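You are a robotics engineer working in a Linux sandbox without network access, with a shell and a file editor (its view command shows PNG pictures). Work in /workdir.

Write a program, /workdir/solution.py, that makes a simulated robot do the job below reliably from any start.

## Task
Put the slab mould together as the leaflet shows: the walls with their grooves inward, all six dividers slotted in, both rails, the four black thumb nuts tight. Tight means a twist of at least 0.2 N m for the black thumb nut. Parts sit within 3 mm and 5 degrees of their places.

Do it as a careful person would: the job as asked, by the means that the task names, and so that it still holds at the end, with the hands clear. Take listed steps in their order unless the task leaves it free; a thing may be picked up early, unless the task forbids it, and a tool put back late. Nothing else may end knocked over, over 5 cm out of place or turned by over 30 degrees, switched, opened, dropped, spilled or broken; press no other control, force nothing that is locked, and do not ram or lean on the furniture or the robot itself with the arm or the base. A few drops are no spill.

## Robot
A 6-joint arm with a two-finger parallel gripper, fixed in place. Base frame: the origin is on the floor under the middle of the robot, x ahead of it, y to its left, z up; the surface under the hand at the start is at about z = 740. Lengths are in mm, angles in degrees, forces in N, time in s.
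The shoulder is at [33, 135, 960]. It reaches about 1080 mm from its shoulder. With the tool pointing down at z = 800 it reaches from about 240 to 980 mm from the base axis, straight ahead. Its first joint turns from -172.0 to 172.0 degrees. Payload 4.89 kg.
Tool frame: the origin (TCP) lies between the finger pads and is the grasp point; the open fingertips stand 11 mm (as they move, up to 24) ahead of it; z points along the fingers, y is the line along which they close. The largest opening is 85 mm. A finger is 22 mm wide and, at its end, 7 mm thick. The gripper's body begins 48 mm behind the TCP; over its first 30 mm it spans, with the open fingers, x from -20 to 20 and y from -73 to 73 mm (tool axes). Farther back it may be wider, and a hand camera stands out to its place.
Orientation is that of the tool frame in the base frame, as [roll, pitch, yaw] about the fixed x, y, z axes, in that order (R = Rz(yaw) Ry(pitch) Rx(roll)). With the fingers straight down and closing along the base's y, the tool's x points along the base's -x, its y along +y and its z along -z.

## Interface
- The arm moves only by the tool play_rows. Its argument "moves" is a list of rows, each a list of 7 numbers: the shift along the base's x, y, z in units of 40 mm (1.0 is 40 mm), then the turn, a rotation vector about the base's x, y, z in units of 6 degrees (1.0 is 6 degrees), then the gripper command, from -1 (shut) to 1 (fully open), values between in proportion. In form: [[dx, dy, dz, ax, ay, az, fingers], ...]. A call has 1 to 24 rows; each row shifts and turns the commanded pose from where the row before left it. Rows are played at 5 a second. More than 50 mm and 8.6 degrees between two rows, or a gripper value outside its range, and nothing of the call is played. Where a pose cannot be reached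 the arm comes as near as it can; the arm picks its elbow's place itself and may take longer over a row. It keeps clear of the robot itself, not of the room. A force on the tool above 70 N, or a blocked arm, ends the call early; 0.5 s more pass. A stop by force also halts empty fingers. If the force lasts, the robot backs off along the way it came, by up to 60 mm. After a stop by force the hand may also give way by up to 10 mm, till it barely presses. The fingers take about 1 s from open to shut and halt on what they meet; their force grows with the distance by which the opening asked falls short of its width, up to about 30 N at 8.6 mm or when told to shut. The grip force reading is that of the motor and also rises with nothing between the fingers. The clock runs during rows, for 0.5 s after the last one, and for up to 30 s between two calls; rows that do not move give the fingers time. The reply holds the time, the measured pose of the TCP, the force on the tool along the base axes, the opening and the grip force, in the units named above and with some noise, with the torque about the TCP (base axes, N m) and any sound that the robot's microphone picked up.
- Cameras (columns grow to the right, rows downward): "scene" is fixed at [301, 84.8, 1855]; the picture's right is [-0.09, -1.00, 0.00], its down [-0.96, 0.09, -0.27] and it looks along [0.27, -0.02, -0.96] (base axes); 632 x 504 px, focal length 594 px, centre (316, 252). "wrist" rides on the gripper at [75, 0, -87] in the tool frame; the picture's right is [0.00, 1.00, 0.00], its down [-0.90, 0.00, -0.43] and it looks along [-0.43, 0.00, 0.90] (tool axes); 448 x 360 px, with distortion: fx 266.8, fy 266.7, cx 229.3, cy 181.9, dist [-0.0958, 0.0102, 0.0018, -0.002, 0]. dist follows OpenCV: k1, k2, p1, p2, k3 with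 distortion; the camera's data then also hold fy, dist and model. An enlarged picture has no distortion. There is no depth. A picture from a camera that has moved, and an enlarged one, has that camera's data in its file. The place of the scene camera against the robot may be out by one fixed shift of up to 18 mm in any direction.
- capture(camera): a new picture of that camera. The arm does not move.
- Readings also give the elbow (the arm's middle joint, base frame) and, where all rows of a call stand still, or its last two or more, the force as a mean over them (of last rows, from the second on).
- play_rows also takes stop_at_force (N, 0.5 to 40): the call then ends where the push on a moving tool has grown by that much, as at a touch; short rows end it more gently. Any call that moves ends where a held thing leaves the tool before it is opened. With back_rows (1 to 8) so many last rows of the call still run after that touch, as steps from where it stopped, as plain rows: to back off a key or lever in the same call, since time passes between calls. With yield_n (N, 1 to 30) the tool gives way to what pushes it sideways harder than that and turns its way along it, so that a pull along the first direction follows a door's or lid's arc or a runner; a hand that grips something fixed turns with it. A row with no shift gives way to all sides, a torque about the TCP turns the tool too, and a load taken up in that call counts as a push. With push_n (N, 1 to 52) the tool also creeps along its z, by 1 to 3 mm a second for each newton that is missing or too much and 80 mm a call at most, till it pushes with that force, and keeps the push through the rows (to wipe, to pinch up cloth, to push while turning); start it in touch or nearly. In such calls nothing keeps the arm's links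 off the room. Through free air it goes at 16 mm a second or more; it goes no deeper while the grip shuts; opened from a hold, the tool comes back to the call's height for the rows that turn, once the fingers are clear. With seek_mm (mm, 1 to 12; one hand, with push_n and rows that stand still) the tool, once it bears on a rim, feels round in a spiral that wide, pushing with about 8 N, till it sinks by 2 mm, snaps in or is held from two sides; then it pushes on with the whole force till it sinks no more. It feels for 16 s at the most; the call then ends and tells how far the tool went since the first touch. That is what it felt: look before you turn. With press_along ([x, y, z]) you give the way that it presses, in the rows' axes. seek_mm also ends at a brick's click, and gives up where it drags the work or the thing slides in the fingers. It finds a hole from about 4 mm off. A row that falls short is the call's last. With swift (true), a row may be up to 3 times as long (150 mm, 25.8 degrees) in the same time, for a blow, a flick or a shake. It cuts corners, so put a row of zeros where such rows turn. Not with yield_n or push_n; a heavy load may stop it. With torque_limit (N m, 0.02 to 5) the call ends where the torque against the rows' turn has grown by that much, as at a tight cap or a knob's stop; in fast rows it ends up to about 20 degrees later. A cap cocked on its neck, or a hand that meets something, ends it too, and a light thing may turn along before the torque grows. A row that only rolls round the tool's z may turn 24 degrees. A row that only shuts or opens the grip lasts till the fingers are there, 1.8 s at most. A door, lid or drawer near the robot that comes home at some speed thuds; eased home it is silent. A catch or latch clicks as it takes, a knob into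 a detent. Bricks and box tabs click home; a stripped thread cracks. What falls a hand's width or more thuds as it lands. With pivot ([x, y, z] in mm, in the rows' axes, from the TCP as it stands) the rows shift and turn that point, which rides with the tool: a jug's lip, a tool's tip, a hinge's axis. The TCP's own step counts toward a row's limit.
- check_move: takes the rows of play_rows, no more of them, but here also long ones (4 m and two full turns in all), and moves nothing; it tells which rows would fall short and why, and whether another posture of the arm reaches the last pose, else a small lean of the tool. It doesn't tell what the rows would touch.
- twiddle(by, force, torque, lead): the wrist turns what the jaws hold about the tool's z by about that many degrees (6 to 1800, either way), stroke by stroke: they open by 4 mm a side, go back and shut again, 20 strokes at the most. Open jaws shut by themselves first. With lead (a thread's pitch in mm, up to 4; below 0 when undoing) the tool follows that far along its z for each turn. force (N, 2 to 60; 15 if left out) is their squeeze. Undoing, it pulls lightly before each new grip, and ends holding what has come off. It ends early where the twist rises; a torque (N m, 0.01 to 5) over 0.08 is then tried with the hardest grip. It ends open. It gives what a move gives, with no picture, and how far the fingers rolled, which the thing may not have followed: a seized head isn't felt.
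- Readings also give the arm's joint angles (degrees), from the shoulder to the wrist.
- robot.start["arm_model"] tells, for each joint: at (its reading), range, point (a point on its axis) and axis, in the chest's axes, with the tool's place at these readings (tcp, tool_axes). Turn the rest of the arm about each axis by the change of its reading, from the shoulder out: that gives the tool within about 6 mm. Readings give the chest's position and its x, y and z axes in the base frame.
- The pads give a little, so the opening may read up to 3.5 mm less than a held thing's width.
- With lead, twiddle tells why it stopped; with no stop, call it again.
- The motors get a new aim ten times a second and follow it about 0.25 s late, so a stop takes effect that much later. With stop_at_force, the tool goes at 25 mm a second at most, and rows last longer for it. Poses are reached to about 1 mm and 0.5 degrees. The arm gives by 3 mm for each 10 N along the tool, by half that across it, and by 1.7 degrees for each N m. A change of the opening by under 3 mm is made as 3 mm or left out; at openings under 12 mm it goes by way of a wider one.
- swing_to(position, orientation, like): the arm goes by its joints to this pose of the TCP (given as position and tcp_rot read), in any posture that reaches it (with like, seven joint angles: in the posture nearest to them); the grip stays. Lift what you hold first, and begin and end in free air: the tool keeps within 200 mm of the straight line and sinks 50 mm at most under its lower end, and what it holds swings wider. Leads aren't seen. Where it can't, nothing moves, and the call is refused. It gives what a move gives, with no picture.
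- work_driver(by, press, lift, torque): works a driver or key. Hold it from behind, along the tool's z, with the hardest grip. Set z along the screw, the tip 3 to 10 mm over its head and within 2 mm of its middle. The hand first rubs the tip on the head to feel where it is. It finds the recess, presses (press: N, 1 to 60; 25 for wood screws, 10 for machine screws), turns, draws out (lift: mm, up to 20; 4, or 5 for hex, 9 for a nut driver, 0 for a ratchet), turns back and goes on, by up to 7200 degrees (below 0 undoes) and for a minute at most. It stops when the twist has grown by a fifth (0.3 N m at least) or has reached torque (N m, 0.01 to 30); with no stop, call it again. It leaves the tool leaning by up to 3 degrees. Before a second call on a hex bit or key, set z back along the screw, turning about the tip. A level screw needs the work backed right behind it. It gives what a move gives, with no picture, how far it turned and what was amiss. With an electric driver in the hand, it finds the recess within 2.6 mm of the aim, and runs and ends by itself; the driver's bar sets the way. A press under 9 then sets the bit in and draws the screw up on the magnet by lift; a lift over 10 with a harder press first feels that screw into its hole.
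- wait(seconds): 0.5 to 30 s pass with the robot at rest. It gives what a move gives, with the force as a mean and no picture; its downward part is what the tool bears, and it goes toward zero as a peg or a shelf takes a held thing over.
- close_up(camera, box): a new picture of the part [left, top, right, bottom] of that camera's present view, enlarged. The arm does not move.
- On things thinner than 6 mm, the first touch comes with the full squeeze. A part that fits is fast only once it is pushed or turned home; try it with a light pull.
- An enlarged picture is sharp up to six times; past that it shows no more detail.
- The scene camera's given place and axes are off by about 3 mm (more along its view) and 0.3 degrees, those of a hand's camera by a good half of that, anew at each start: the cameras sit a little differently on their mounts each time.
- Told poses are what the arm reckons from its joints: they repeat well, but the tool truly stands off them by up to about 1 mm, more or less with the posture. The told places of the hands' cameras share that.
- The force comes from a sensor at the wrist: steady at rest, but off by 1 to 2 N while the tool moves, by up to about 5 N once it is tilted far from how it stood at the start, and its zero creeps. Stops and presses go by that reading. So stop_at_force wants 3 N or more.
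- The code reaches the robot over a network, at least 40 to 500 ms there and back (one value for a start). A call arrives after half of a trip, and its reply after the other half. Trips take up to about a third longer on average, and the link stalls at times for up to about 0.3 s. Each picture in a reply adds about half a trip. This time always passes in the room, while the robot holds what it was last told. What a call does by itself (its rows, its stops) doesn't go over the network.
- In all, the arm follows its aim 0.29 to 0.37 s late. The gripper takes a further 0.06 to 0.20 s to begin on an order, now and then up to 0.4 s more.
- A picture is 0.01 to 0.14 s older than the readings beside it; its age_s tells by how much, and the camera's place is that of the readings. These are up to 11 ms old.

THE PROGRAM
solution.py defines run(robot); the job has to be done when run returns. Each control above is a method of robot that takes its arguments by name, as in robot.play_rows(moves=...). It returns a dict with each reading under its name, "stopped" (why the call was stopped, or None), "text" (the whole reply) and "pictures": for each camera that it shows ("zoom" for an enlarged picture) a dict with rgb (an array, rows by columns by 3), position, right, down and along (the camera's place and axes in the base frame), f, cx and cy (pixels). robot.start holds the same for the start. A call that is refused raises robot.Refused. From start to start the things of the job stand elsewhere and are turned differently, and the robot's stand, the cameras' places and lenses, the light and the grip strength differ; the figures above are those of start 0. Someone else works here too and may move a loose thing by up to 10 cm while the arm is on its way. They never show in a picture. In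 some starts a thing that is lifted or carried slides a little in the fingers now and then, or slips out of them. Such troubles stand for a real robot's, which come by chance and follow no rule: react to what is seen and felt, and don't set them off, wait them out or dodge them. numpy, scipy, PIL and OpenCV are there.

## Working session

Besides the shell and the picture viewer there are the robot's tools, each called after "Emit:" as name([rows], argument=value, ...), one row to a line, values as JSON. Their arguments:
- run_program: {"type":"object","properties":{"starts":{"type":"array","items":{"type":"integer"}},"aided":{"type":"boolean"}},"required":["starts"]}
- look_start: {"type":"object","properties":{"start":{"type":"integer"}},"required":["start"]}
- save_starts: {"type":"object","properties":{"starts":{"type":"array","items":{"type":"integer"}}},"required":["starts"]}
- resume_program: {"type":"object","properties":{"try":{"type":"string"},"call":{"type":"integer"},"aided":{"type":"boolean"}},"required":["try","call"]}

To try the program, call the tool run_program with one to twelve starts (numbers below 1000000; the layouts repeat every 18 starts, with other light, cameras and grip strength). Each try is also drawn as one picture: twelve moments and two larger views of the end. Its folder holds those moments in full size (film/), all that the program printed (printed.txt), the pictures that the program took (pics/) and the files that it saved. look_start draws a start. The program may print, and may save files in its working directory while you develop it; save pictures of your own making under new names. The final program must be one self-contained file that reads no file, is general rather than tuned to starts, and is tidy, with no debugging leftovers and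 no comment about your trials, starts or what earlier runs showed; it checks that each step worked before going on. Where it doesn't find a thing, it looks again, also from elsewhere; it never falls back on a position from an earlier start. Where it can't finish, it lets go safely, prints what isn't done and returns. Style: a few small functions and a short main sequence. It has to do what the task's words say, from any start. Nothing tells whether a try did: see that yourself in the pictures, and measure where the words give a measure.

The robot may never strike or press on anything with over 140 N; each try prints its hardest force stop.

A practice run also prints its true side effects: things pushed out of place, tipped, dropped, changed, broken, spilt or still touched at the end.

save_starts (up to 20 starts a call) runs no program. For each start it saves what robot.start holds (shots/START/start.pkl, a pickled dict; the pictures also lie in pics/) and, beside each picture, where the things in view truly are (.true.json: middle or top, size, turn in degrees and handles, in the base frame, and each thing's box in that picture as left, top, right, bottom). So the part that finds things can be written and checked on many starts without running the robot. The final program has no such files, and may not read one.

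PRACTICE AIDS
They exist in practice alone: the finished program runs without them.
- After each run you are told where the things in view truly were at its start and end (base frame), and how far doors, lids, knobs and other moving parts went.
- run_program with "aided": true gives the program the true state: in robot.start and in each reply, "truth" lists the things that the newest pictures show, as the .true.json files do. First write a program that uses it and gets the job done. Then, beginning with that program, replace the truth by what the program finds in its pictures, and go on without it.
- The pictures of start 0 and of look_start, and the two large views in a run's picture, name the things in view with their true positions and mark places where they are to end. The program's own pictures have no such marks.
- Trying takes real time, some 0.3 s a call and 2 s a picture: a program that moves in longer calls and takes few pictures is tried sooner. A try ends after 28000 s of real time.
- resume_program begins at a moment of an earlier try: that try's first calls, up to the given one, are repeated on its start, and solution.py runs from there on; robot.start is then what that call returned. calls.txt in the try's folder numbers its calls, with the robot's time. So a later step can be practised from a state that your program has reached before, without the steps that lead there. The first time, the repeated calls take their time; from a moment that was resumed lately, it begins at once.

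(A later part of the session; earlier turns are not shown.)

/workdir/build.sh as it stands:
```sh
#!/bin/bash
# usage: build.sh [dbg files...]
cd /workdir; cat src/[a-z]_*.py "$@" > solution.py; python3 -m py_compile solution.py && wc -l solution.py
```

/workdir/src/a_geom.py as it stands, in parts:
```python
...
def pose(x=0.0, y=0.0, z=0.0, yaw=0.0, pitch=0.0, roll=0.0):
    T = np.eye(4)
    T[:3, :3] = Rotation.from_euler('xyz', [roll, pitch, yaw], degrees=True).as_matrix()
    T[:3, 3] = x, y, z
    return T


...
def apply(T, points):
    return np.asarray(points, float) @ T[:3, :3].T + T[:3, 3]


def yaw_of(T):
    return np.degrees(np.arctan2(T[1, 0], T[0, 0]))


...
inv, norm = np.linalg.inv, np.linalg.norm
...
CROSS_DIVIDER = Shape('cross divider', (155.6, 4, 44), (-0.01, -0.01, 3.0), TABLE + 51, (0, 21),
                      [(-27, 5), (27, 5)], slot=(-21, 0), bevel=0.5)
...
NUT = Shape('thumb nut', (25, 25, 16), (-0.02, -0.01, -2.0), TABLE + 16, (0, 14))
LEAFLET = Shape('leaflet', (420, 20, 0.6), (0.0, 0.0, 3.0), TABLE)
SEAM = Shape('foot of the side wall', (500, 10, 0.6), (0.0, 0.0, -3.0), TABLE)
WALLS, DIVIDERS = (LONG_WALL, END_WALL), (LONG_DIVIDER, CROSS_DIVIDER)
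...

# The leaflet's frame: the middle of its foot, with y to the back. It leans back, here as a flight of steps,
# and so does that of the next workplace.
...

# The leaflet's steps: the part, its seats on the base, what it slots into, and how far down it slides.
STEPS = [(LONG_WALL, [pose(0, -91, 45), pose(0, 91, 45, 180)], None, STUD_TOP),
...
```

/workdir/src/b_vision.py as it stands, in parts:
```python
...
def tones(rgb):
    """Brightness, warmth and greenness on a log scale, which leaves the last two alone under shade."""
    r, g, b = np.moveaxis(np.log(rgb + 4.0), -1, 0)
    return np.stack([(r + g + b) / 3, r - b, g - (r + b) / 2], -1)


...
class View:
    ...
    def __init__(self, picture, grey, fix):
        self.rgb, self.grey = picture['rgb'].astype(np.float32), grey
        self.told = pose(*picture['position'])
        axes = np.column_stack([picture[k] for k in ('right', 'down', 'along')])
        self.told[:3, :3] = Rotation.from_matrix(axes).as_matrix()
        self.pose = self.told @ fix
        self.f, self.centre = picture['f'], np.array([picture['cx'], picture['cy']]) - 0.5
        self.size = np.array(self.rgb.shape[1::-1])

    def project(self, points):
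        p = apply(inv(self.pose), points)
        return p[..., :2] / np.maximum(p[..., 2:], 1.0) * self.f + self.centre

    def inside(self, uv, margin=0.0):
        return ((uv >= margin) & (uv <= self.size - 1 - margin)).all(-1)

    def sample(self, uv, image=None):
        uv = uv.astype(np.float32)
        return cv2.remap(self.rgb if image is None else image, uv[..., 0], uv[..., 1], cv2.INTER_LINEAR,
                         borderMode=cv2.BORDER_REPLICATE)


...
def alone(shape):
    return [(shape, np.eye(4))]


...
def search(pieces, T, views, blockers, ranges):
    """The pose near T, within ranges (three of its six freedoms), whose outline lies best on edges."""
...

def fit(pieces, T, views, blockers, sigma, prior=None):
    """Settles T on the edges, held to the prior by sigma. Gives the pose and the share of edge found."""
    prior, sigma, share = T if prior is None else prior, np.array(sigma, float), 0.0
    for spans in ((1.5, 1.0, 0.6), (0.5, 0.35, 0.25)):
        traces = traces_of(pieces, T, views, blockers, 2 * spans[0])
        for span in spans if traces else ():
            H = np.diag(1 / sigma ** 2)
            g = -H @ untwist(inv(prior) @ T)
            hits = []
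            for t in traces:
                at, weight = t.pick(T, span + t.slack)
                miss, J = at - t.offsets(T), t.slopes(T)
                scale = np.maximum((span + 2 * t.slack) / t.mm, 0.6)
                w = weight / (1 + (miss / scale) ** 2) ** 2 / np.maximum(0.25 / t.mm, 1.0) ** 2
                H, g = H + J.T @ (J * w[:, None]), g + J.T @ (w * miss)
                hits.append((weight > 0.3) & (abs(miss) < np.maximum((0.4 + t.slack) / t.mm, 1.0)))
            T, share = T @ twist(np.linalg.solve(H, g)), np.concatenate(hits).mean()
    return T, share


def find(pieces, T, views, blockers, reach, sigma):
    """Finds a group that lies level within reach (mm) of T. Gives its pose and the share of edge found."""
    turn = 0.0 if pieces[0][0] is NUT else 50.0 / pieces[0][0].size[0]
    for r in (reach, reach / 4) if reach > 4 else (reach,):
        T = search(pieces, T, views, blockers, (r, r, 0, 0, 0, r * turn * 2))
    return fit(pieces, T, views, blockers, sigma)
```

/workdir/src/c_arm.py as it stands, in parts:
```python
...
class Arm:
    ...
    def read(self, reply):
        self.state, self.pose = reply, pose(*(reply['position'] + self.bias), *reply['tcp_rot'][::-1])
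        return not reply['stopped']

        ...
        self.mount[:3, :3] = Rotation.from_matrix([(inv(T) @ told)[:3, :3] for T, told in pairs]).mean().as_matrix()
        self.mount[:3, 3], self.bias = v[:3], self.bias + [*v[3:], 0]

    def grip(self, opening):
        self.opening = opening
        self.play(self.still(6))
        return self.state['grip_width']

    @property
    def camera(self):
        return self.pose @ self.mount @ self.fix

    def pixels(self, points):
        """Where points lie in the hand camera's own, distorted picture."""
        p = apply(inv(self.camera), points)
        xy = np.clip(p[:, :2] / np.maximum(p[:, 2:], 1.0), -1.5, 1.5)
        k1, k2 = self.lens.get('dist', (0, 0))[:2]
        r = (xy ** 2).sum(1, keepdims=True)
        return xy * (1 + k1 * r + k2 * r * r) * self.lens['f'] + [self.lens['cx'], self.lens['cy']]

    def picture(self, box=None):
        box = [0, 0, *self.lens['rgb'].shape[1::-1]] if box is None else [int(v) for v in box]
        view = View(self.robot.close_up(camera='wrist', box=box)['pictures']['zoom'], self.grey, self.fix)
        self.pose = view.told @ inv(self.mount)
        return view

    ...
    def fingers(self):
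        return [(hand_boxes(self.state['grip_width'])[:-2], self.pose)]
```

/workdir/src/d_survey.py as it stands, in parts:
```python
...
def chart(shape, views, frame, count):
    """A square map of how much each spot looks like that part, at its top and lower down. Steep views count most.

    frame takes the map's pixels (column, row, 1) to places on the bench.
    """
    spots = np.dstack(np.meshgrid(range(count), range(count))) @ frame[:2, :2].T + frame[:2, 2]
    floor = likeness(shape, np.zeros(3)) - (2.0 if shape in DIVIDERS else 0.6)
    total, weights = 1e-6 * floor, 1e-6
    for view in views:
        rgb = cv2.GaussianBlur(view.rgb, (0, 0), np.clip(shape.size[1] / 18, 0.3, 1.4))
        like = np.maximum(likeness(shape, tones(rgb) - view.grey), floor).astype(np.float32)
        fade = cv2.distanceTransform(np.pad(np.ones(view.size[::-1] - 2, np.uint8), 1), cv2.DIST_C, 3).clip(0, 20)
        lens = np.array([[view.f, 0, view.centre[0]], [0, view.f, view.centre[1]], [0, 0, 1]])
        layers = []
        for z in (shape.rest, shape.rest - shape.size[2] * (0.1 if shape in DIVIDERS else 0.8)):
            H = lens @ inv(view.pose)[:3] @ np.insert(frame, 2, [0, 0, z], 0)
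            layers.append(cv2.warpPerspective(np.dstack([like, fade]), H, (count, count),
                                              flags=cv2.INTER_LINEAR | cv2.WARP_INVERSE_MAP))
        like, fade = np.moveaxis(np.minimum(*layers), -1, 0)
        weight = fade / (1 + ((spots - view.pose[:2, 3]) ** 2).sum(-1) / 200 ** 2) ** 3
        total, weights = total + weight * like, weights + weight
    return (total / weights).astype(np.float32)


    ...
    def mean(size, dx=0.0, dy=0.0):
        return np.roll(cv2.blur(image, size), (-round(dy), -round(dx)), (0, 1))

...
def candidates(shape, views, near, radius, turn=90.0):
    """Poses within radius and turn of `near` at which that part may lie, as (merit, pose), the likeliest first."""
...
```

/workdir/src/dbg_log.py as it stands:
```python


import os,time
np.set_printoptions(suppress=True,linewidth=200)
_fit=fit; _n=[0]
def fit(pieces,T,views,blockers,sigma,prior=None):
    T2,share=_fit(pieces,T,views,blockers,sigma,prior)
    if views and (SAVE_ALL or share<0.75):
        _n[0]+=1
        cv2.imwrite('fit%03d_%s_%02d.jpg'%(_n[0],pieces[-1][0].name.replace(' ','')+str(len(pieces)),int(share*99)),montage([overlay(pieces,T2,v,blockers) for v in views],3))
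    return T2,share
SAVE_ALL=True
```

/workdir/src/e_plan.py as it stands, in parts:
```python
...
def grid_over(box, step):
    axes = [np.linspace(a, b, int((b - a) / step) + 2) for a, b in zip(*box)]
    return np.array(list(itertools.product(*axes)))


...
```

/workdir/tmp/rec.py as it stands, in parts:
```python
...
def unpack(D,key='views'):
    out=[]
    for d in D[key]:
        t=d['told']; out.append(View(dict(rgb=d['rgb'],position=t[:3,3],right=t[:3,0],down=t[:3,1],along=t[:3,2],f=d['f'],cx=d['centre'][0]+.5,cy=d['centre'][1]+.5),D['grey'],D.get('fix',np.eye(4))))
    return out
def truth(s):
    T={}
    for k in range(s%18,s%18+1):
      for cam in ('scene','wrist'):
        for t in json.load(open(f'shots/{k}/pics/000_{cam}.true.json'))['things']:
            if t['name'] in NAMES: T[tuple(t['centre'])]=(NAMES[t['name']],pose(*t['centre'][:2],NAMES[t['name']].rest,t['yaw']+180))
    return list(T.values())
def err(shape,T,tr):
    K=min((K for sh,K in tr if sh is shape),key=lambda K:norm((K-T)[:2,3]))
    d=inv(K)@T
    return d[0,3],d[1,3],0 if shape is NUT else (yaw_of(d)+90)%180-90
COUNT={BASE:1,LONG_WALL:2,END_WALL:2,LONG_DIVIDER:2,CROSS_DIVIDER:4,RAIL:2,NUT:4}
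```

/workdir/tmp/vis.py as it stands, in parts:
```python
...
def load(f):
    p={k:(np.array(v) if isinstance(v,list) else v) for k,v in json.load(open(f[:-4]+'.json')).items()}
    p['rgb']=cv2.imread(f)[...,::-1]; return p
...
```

View /workdir/tmp/m.png

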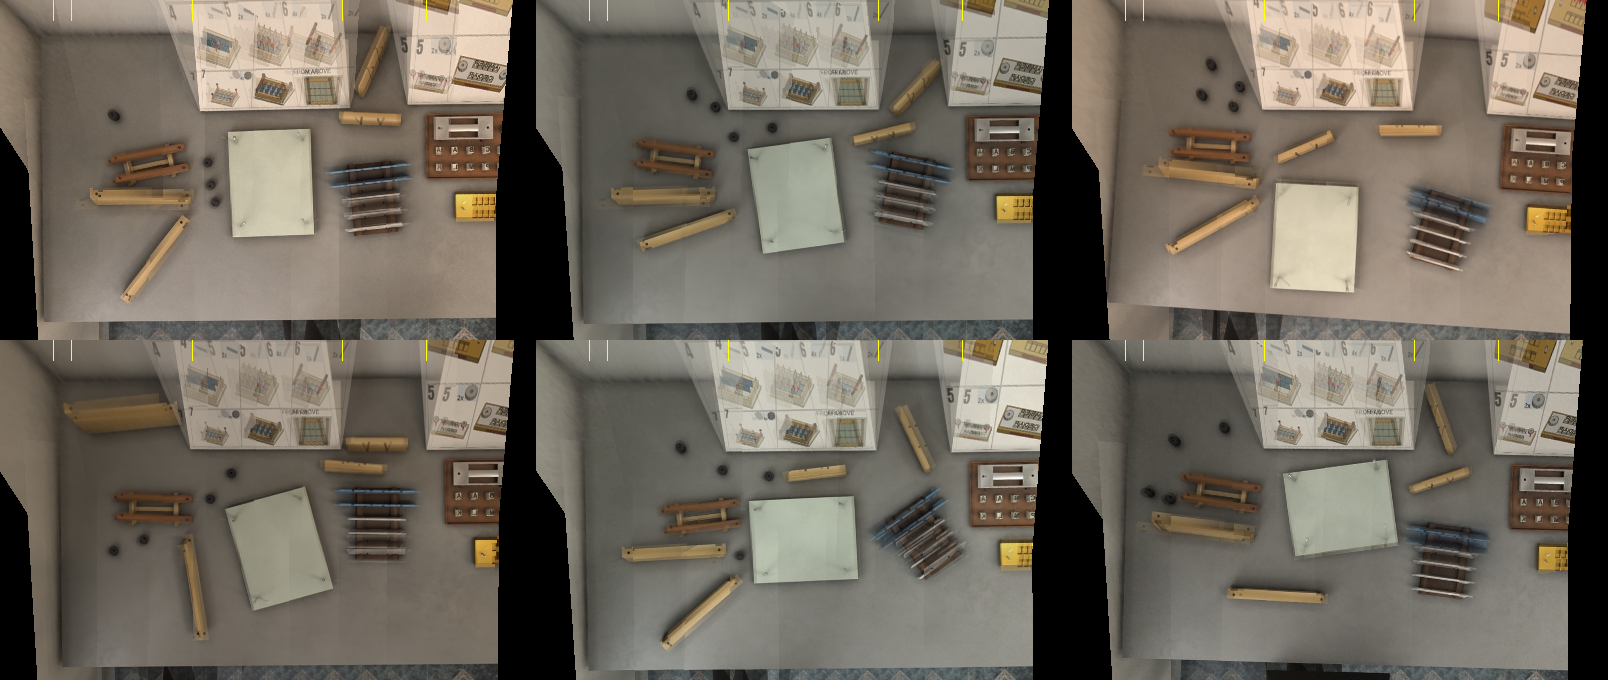

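```bash
cd /workdir && cat > tmp/s7.py <<'EOF'
from rec import *
ims=[]
for f in sorted(glob.glob('runs/022_start*/log.pkl')):
    s=int(f.split('start')[1].split('/')[0]); D=pickle.load(open(f,'rb')); views=unpack(D); B=D['board']
    x,y=np.meshgrid(np.arange(-720,-440,2.),np.arange(250,-650,-2.))
    P=apply(B,np.stack([x,y,0*x],-1)); tot=0;W=1e-12
    for v in views:
        uv=v.project(P); w=v.inside(uv,2)*(apply(inv(v.pose),P)[...,2]>50)/(1+((P[...,:2]-v.pose[:2,3])**2).sum(-1)/200**2)**3
        tot=tot+(tones(v.sample(uv))[...,0]-D['grey'][0])*w;W=W+w
    ims.append(np.clip(tot/W*200+200,0,255).astype(np.uint8))
cv2.imwrite('tmp/m.png',np.hstack(ims))
EOF
python3 tmp/s7.py
```

```text
(no output)
```

View /workdir/tmp/m.png

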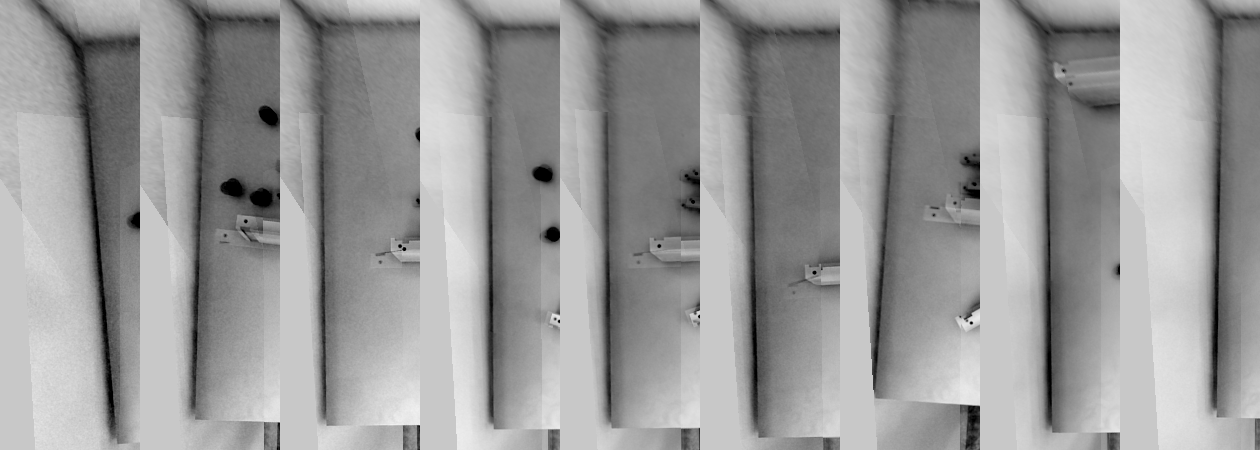

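```bash
cd /workdir && sed -i "s/(500, 10, 0.6), (0.0, 0.0, -3.0)/(640, 14, 0.6), (0.0, 0.0, -10.0)/" src/a_geom.py && cat >> src/d_survey.py <<'EOF'


def confirm(shape, T, views, blockers):
    """Fits a candidate to its edges in the two views that show it best. Gives its pose and the share of edge found."""
    corners = apply(T, grid_over(shape.boxes.reshape(-1, 3)[[0, -1]], 60))

    def flaws(view):
        return norm((view.pose - T)[:2, 3]) + 1000 * (1 - view.inside(view.project(corners), 6).mean())

    sigma = (5, 5, 0.05, 0.02, 0.02, 0.01 if shape is NUT else 3)
    fits = [find(alone(shape), T, [view], blockers, 4.0, sigma) for view in sorted(views, key=flaws)[:2]]
    return max(fits, key=lambda one: one[1])[0], np.mean([share for _, share in fits])
EOF
./build.sh; cat > tmp/s4.py <<'EOF'
from rec import *
for f in sorted(glob.glob('runs/022_start*/log.pkl')):
    s=int(f.split('start')[1].split('/')[0]); D=pickle.load(open(f,'rb')); views=unpack(D); tr=truth(s); B=D['board']
    t=time.time(); out=[]
    for shape,n in COUNT.items():
        c=candidates(shape,views,B@pose(0,-200),640)
        c=[(m,*confirm(shape,T,views,[])) for m,T in c[:n+(4 if shape in (NUT,CROSS_DIVIDER) else 2)]]
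        out.append(shape.name[:6]+' '+' '.join('%.1f/%d%s'%(m,sh*100,'' if np.hypot(*err(shape,T,tr)[:2])<20 else '*') for m,T,sh in c)+' e%.1f'%max([0]+[e for e in [np.hypot(*err(shape,T,tr)[:2]) for m,T,sh in c[:n]] if e<20]))
    c=candidates(SEAM,views,B@pose(-580,-200,0,-90),110,8)
    print(s,'|'.join(out),round(time.time()-t),'seam',[(round(float(m),1),int(apply(inv(B),T[:3,3])[0]),int(apply(inv(B),T[:3,3])[1]),round(float(yaw_of(T)),1)) for m,T in c[:2]],round(float(yaw_of(B)),1))
EOF
python3 tmp/s4.py
```

```text
917 solution.py
45 base 2.4/99 0.5/4* 0.4/14* e0.6|long w 2.8/96 2.6/81 1.4/36* 1.4/34* e0.8|end wa 2.6/88 2.5/86 1.9/59* 1.8/35* e1.2|long d 2.4/75 2.1/72 1.1/21* 0.9/28* e1.6|cross  2.3/99 2.1/73 2.1/81 2.0/79 1.0/40* 1.0/30* 0.9/38* 0.8/4* e1.4|rail 2.0/87 1.9/78 1.3/26* 1.0/39* e1.7|thumb  1.2/99 1.2/97 1.1/97 0.9/100* 0.8/36* 0.7/37* 0.5/8* 0.5/40* e1.5 20 seam [(3.8, -524, -282, -179.8), (0.7, -512, -202, 173.1)] -94.9
46 base 2.4/99 0.7/29* 0.5/13* e0.6|long w 2.9/76 2.6/75 1.4/25* 1.4/25* e0.3|end wa 2.7/80 2.5/88 2.2/41* 1.5/45* e1.2|long d 1.4/88 1.2/89 1.1/59* 1.0/49* e1.4|cross  2.4/88 2.3/81 2.0/80 1.7/80 1.0/37* 0.9/29* 0.9/14* 0.9/28* e1.2|rail 2.1/93 1.9/92 1.0/26* 1.0/29* e0.7|thumb  1.5/100 1.4/100* 1.4/100 1.3/90 0.7/30* 0.7/29* 0.6/28* 0.6/31* e0.8 19 seam [(3.1, -609, -261, -179.3), (1.4, -627, -266, -173.3)] -88.3
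47 base 2.4/99 0.9/7* 0.6/10* e0.0|long w 2.6/96 2.4/74 1.5/27* 1.4/43* e0.6|end wa 2.6/81 2.3/87 1.9/53* 1.8/37* e1.4|long d 2.7/95 2.2/69 1.1/59* 0.9/33* e1.8|cross  2.2/99 1.8/83 1.5/85 1.5/86 1.0/21* 1.0/20* 1.0/8* 1.0/45* e1.9|rail 2.3/88 1.8/86 1.2/34* 1.2/23* e1.4|thumb  1.4/100 1.0/100 0.8/99 0.8/99* 0.7/28* 0.7/17* 0.6/38* 0.5/31* e0.8 19 seam [(3.0, -637, -279, -179.5), (0.6, -621, -161, 173.5)] -90.5
48 base 2.4/98 0.8/45* 0.5/10* e0.9|long w 2.6/69 2.6/82 1.5/20* 1.4/42* e2.0|end wa 2.8/71 2.6/97 2.0/41* 1.7/32* e1.8|long d 2.1/76 1.9/83 0.9/37* 0.9/25* e1.1|cross  2.4/98 2.3/82 2.0/78 1.9/81 1.0/39* 1.0/28* 1.0/23* 0.9/35* e1.6|rail 2.1/93 1.9/84 1.0/30* 0.8/30* e1.8|thumb  1.9/32* 1.6/100 1.5/100 1.4/100* 1.3/99 1.0/20* 0.9/28* 0.7/17* e2.1 19 seam [(3.6, -581, -270, -179.5), (2.0, -598, -289, -174.5)] -90.5
49 base 2.3/98 0.7/7* 0.5/15* e2.7|long w 2.8/71 2.8/89 1.4/34* 1.3/25* e2.3|end wa 2.7/82 2.4/85 1.8/40* 1.8/34* e2.4|long d 2.3/82 2.3/72 0.8/35* 0.8/25* e1.7|cross  2.0/75 1.7/84 1.6/82 1.2/97 1.0/37* 0.9/39* 0.9/26* 0.9/44* e3.1|rail 2.1/91 2.0/88 1.1/24* 1.0/27* e2.2|thumb  1.6/100 1.5/100* 1.5/100 1.4/100 0.9/18* 0.9/36* 0.6/29* 0.6/17* e2.6 19 seam [(3.0, -627, -298, 179.5), (0.6, -610, -216, 172.5)] -90.5
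50 base 2.2/86 0.8/9* 0.5/10* e2.4|long w 2.7/94 2.4/86 1.4/26* 1.4/36* e3.6|end wa 2.6/94 2.6/88 1.9/41* 1.9/33* e2.3|long d 2.2/83 2.2/86 0.8/33* 0.8/25* e2.4|cross  1.8/81 1.7/82 1.5/81 1.4/95 1.1/24* 1.0/42* 0.9/38* 0.9/44* e1.3|rail 2.0/86 1.7/80 1.0/37* 0.9/35* e1.9|thumb  1.8/34* 1.6/100* 1.3/100 1.3/100 0.9/29* 0.8/34* 0.8/41* 0.8/34* e1.1 17 seam [(3.4, -617, -273, -179.5), (0.8, -636, -201, -173.5)] -90.5
51 base 2.3/96 0.7/10* 0.5/9* e1.1|long w 2.8/98 2.7/88 1.4/38* 1.4/32* e0.4|end wa 2.6/96 2.5/84 1.7/20* 1.7/46* e1.6|long d 1.8/70 1.4/87 1.1/54* 1.0/44* e0.8|cross  2.2/84 2.2/87 2.0/88 2.0/89 1.0/8* 1.0/42* 1.0/37* 0.9/19* e1.2|rail 2.2/76 1.8/83 1.1/28* 1.1/35* e1.9|thumb  1.4/99* 1.3/97 1.3/100 1.3/100 0.9/40* 0.9/40* 0.6/25* 0.6/38* e2.3 17 seam [(3.2, -634, -215, 179.9), (2.4, -655, -275, -174.1)] -86.1
52 base 2.4/98 0.9/38* 0.4/5* e2.2|long w 2.8/73 2.2/91 1.3/32* 1.3/42* e2.8|end wa 2.4/89 2.3/84 2.0/39* 1.0/22* e2.1|long d 2.7/67 2.5/99 1.1/25* 0.9/35* e2.1|cross  2.5/79 2.2/87 1.8/85 1.1/20* 1.1/37* 1.0/22* 1.0/10* 1.0/37* e2.4|rail 2.1/92 2.0/79 1.1/26* 0.9/10* e1.5|thumb  1.5/100 1.4/100 1.3/100 1.1/94* 0.9/0* 0.8/4* 0.7/10* 0.7/18* e2.2 21 seam [(3.7, -586, -281, -179.5), (0.6, -514, -228, -173.5)] -90.5
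71 base 2.4/97 0.6/16* 0.6/4* e1.3|long w 2.7/85 2.0/94 1.4/15* 1.4/36* e1.2|end wa 2.7/83 2.5/86 1.9/44* 1.6/51* e2.4|long d 2.6/93 2.2/69 1.1/28* 1.0/27* e2.4|cross  2.2/98 1.9/80 1.7/81 1.6/80 1.1/14* 1.1/15* 1.0/38* 1.0/28* e1.8|rail 2.0/88 2.0/94 1.2/27* 0.8/22* e1.3|thumb  1.2/100 1.2/100 1.1/100 1.0/100* 0.7/29* 0.6/42* 0.6/30* 0.6/29* e1.7 20 seam [(3.6, -529, -244, 135.9), (1.7, -550, -267, 141.9)] -134.2
```

```bash
cd /workdir && ls -ld --time-style=full-iso runs/022_*/log.pkl | awk '{print $7,$9}' && python3 - <<'EOF'
s=open('src/b_vision.py').read()
s=s.replace('''        self.rgb, self.grey = picture['rgb'].astype(np.float32), grey
''','''        self.rgb, self.grey, self.fix = picture['rgb'].astype(np.float32), grey, fix
''').replace('''        self.pose = self.told @ fix
''','').replace('''    def project(self, points):''','''    @property
    def pose(self):
        return self.told @ self.fix

    def project(self, points):''',1)
s=s.replace("def fit(pieces, T, views, blockers, sigma, prior=None):","def fit(pieces, T, views, blockers, sigma):").replace('"""Settles T on the edges, held to the prior by sigma.','"""Settles T on the edges, held to where it began by sigma.').replace("prior, sigma, share = T if prior is None else prior, np.array","prior, sigma, share = T, np.array")
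s+='''

def find_shifted(shape, T, views, blockers, reach):
    """Finds a part that may have slid or tipped in its own plane by up to reach (mm), as between fingers."""
    swing = 0.01 if shape is NUT else 1.0
    for r in (reach, reach / 3):
        T = search(alone(shape), T, views, blockers, (r, 0, r, 0, 0 if shape is NUT else r, 0))
    return fit(alone(shape), T, views, blockers, (3, 0.3, 3, 0.02, 3 * swing, 0.3 * swing))
'''
open('src/b_vision.py','w').write(s)
s=open('src/d_survey.py').read()
s=s.replace('''        for z in (shape.rest, shape.rest - shape.size[2] * (0.1 if shape in DIVIDERS else 0.8)):''','''        for z in (shape.rest, shape.rest - 0.8 * shape.size[2]):''')
s=s.replace('''        like, fade = np.moveaxis(np.minimum(*layers), -1, 0)
''','''        column = np.minimum(*layers)
        like, fade = np.moveaxis(0.6 * layers[0] + 0.4 * column if shape in DIVIDERS else column, -1, 0)
''')
a=s.index('def confirm')
s=s[:a]+'''def confirm(pieces, T, views):
    """Fits a candidate to its edges in the two views that show it best. Gives its pose and the share of edge found."""
    shape = pieces[0][0]
    points = apply(T, shape.edges[::10, :3])

    def flaws(view):
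        return norm((view.pose - T)[:2, 3]) + 1000 * (1 - view.inside(view.project(points), 6).mean())

    sigma = (5, 5, 0.05, 0.02, 0.02, 0.01 if shape is NUT else 3)
    fits = [find(pieces, T, [view], [], 5.0, sigma) for view in sorted(views, key=flaws)[:2]]
    return max(fits, key=lambda one: one[1])[0], np.mean([share for _, share in fits])
'''
open('src/d_survey.py','w').write(s)
s=open('src/a_geom.py').read()
a=s.index("# The leaflet's frame"); b=s.index("# The leaflet's steps")
s=s[:a]+'''# A leaflet's frame: the middle of its foot, with y to the back. It leans back, here as a flight of steps.
BOARD_BOXES = np.array([[(-213, 10 * k - 3, 0), (213, 150, 19 * (k + 1))] for k in range(14)])

# The room's frame: the bench's far left corner. The walls, room for switches on them, and the next workplace's leaflet.
ROOM_BOXES = np.array([[(0, 0, 0), (2000, 500, 900)], [(-500, -2000, 0), (0, 500, 900)], [(0, -2000, 290), (16, 0, 900)],
                       *(BOARD_BOXES + (1228, -190, 0))])

'''+s[b:]
open('src/a_geom.py','w').write(s)
EOF
sed -i 's/def fit(pieces,T,views,blockers,sigma,prior=None)/def fit(pieces,T,views,blockers,sigma)/; s/_fit(pieces,T,views,blockers,sigma,prior)/_fit(pieces,T,views,blockers,sigma)/' src/dbg_log.py
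./build.sh; sed -i 's/confirm(shape,T,views,\[\])/confirm(alone(shape),T,views)/; s/for shape,n in COUNT.items():/for shape,n in ((LONG_DIVIDER,2),(CROSS_DIVIDER,4)):/' tmp/s4.py; python3 tmp/s4.py | cut -c1-150
```

```text
02:23:25.465420513 runs/022_start45/log.pkl
02:23:36.645420011 runs/022_start46/log.pkl
02:23:28.353420383 runs/022_start47/log.pkl
02:23:14.797420992 runs/022_start48/log.pkl
02:23:22.041420666 runs/022_start49/log.pkl
02:23:16.177420930 runs/022_start50/log.pkl
02:23:16.125843668 runs/022_start51/log.pkl
02:23:23.489420601 runs/022_start52/log.pkl
02:23:11.261421151 runs/022_start71/log.pkl
930 solution.py
45 long d 2.1/75 1.6/71 0.9/29* 0.9/27* e1.6|cross  2.2/99 1.7/81 1.4/80 1.4/73 1.0/1* 0.9/38* 0.8/25* 0.8/16* e1.7 17 seam [(3.8, -524, -282, -179.8)
46 long d 1.4/89 1.4/88 1.1/59* 0.9/21* e1.4|cross  2.4/88 1.8/81 1.7/80 1.5/79 0.9/39* 0.9/18* 0.8/21* 0.8/11* e1.1 13 seam [(3.1, -609, -261, -179.3
47 long d 2.7/95 1.9/70 1.0/58* 0.8/27* e1.8|cross  2.1/86 1.4/86 1.3/83 1.3/85 0.9/41* 0.9/46* 0.9/31* 0.8/34* e1.9 15 seam [(3.0, -637, -279, -179.5
48 long d 1.9/83 1.6/83 0.9/26* 0.8/37* e1.2|cross  2.2/98 2.0/82 1.5/78 1.4/81 0.9/1* 0.9/34* 0.8/37* 0.8/17* e1.6 15 seam [(3.6, -581, -270, -179.5)
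49 long d 2.4/91 2.1/69 0.8/12* 0.8/40* e2.5|cross  1.4/74 1.2/84 1.2/82 1.2/97 0.9/6* 0.8/36* 0.8/44* 0.7/48* e3.1 16 seam [(3.0, -627, -298, 179.5),
50 long d 2.0/81 2.0/93 0.8/34* 0.8/19* e3.0|cross  1.6/83 1.4/81 1.4/95 1.3/82 0.8/36* 0.8/4* 0.8/4* 0.8/3* e1.3 16 seam [(3.4, -617, -273, -179.5), 
51 long d 1.4/69 1.4/86 1.0/53* 1.0/62* e0.8|cross  2.1/84 2.0/87 1.5/88 1.3/89 0.9/39* 0.8/4* 0.8/3* 0.8/21* e1.2 15 seam [(3.2, -634, -215, 179.9), 
52 long d 2.5/92 2.3/66 1.0/17* 0.9/38* e2.8|cross  1.9/76 1.4/87 1.3/84 1.1/83 1.0/9* 0.9/18* 0.9/37* 0.8/1* e2.5 14 seam [(3.7, -586, -281, -179.5),
71 long d 2.5/94 1.8/69 1.0/27* 0.9/26* e2.4|cross  2.0/98 1.4/80 1.3/80 1.2/81 1.1/2* 1.1/10* 0.9/37* 0.9/37* e1.8 15 seam [(3.6, -529, -244, 135.9),
```

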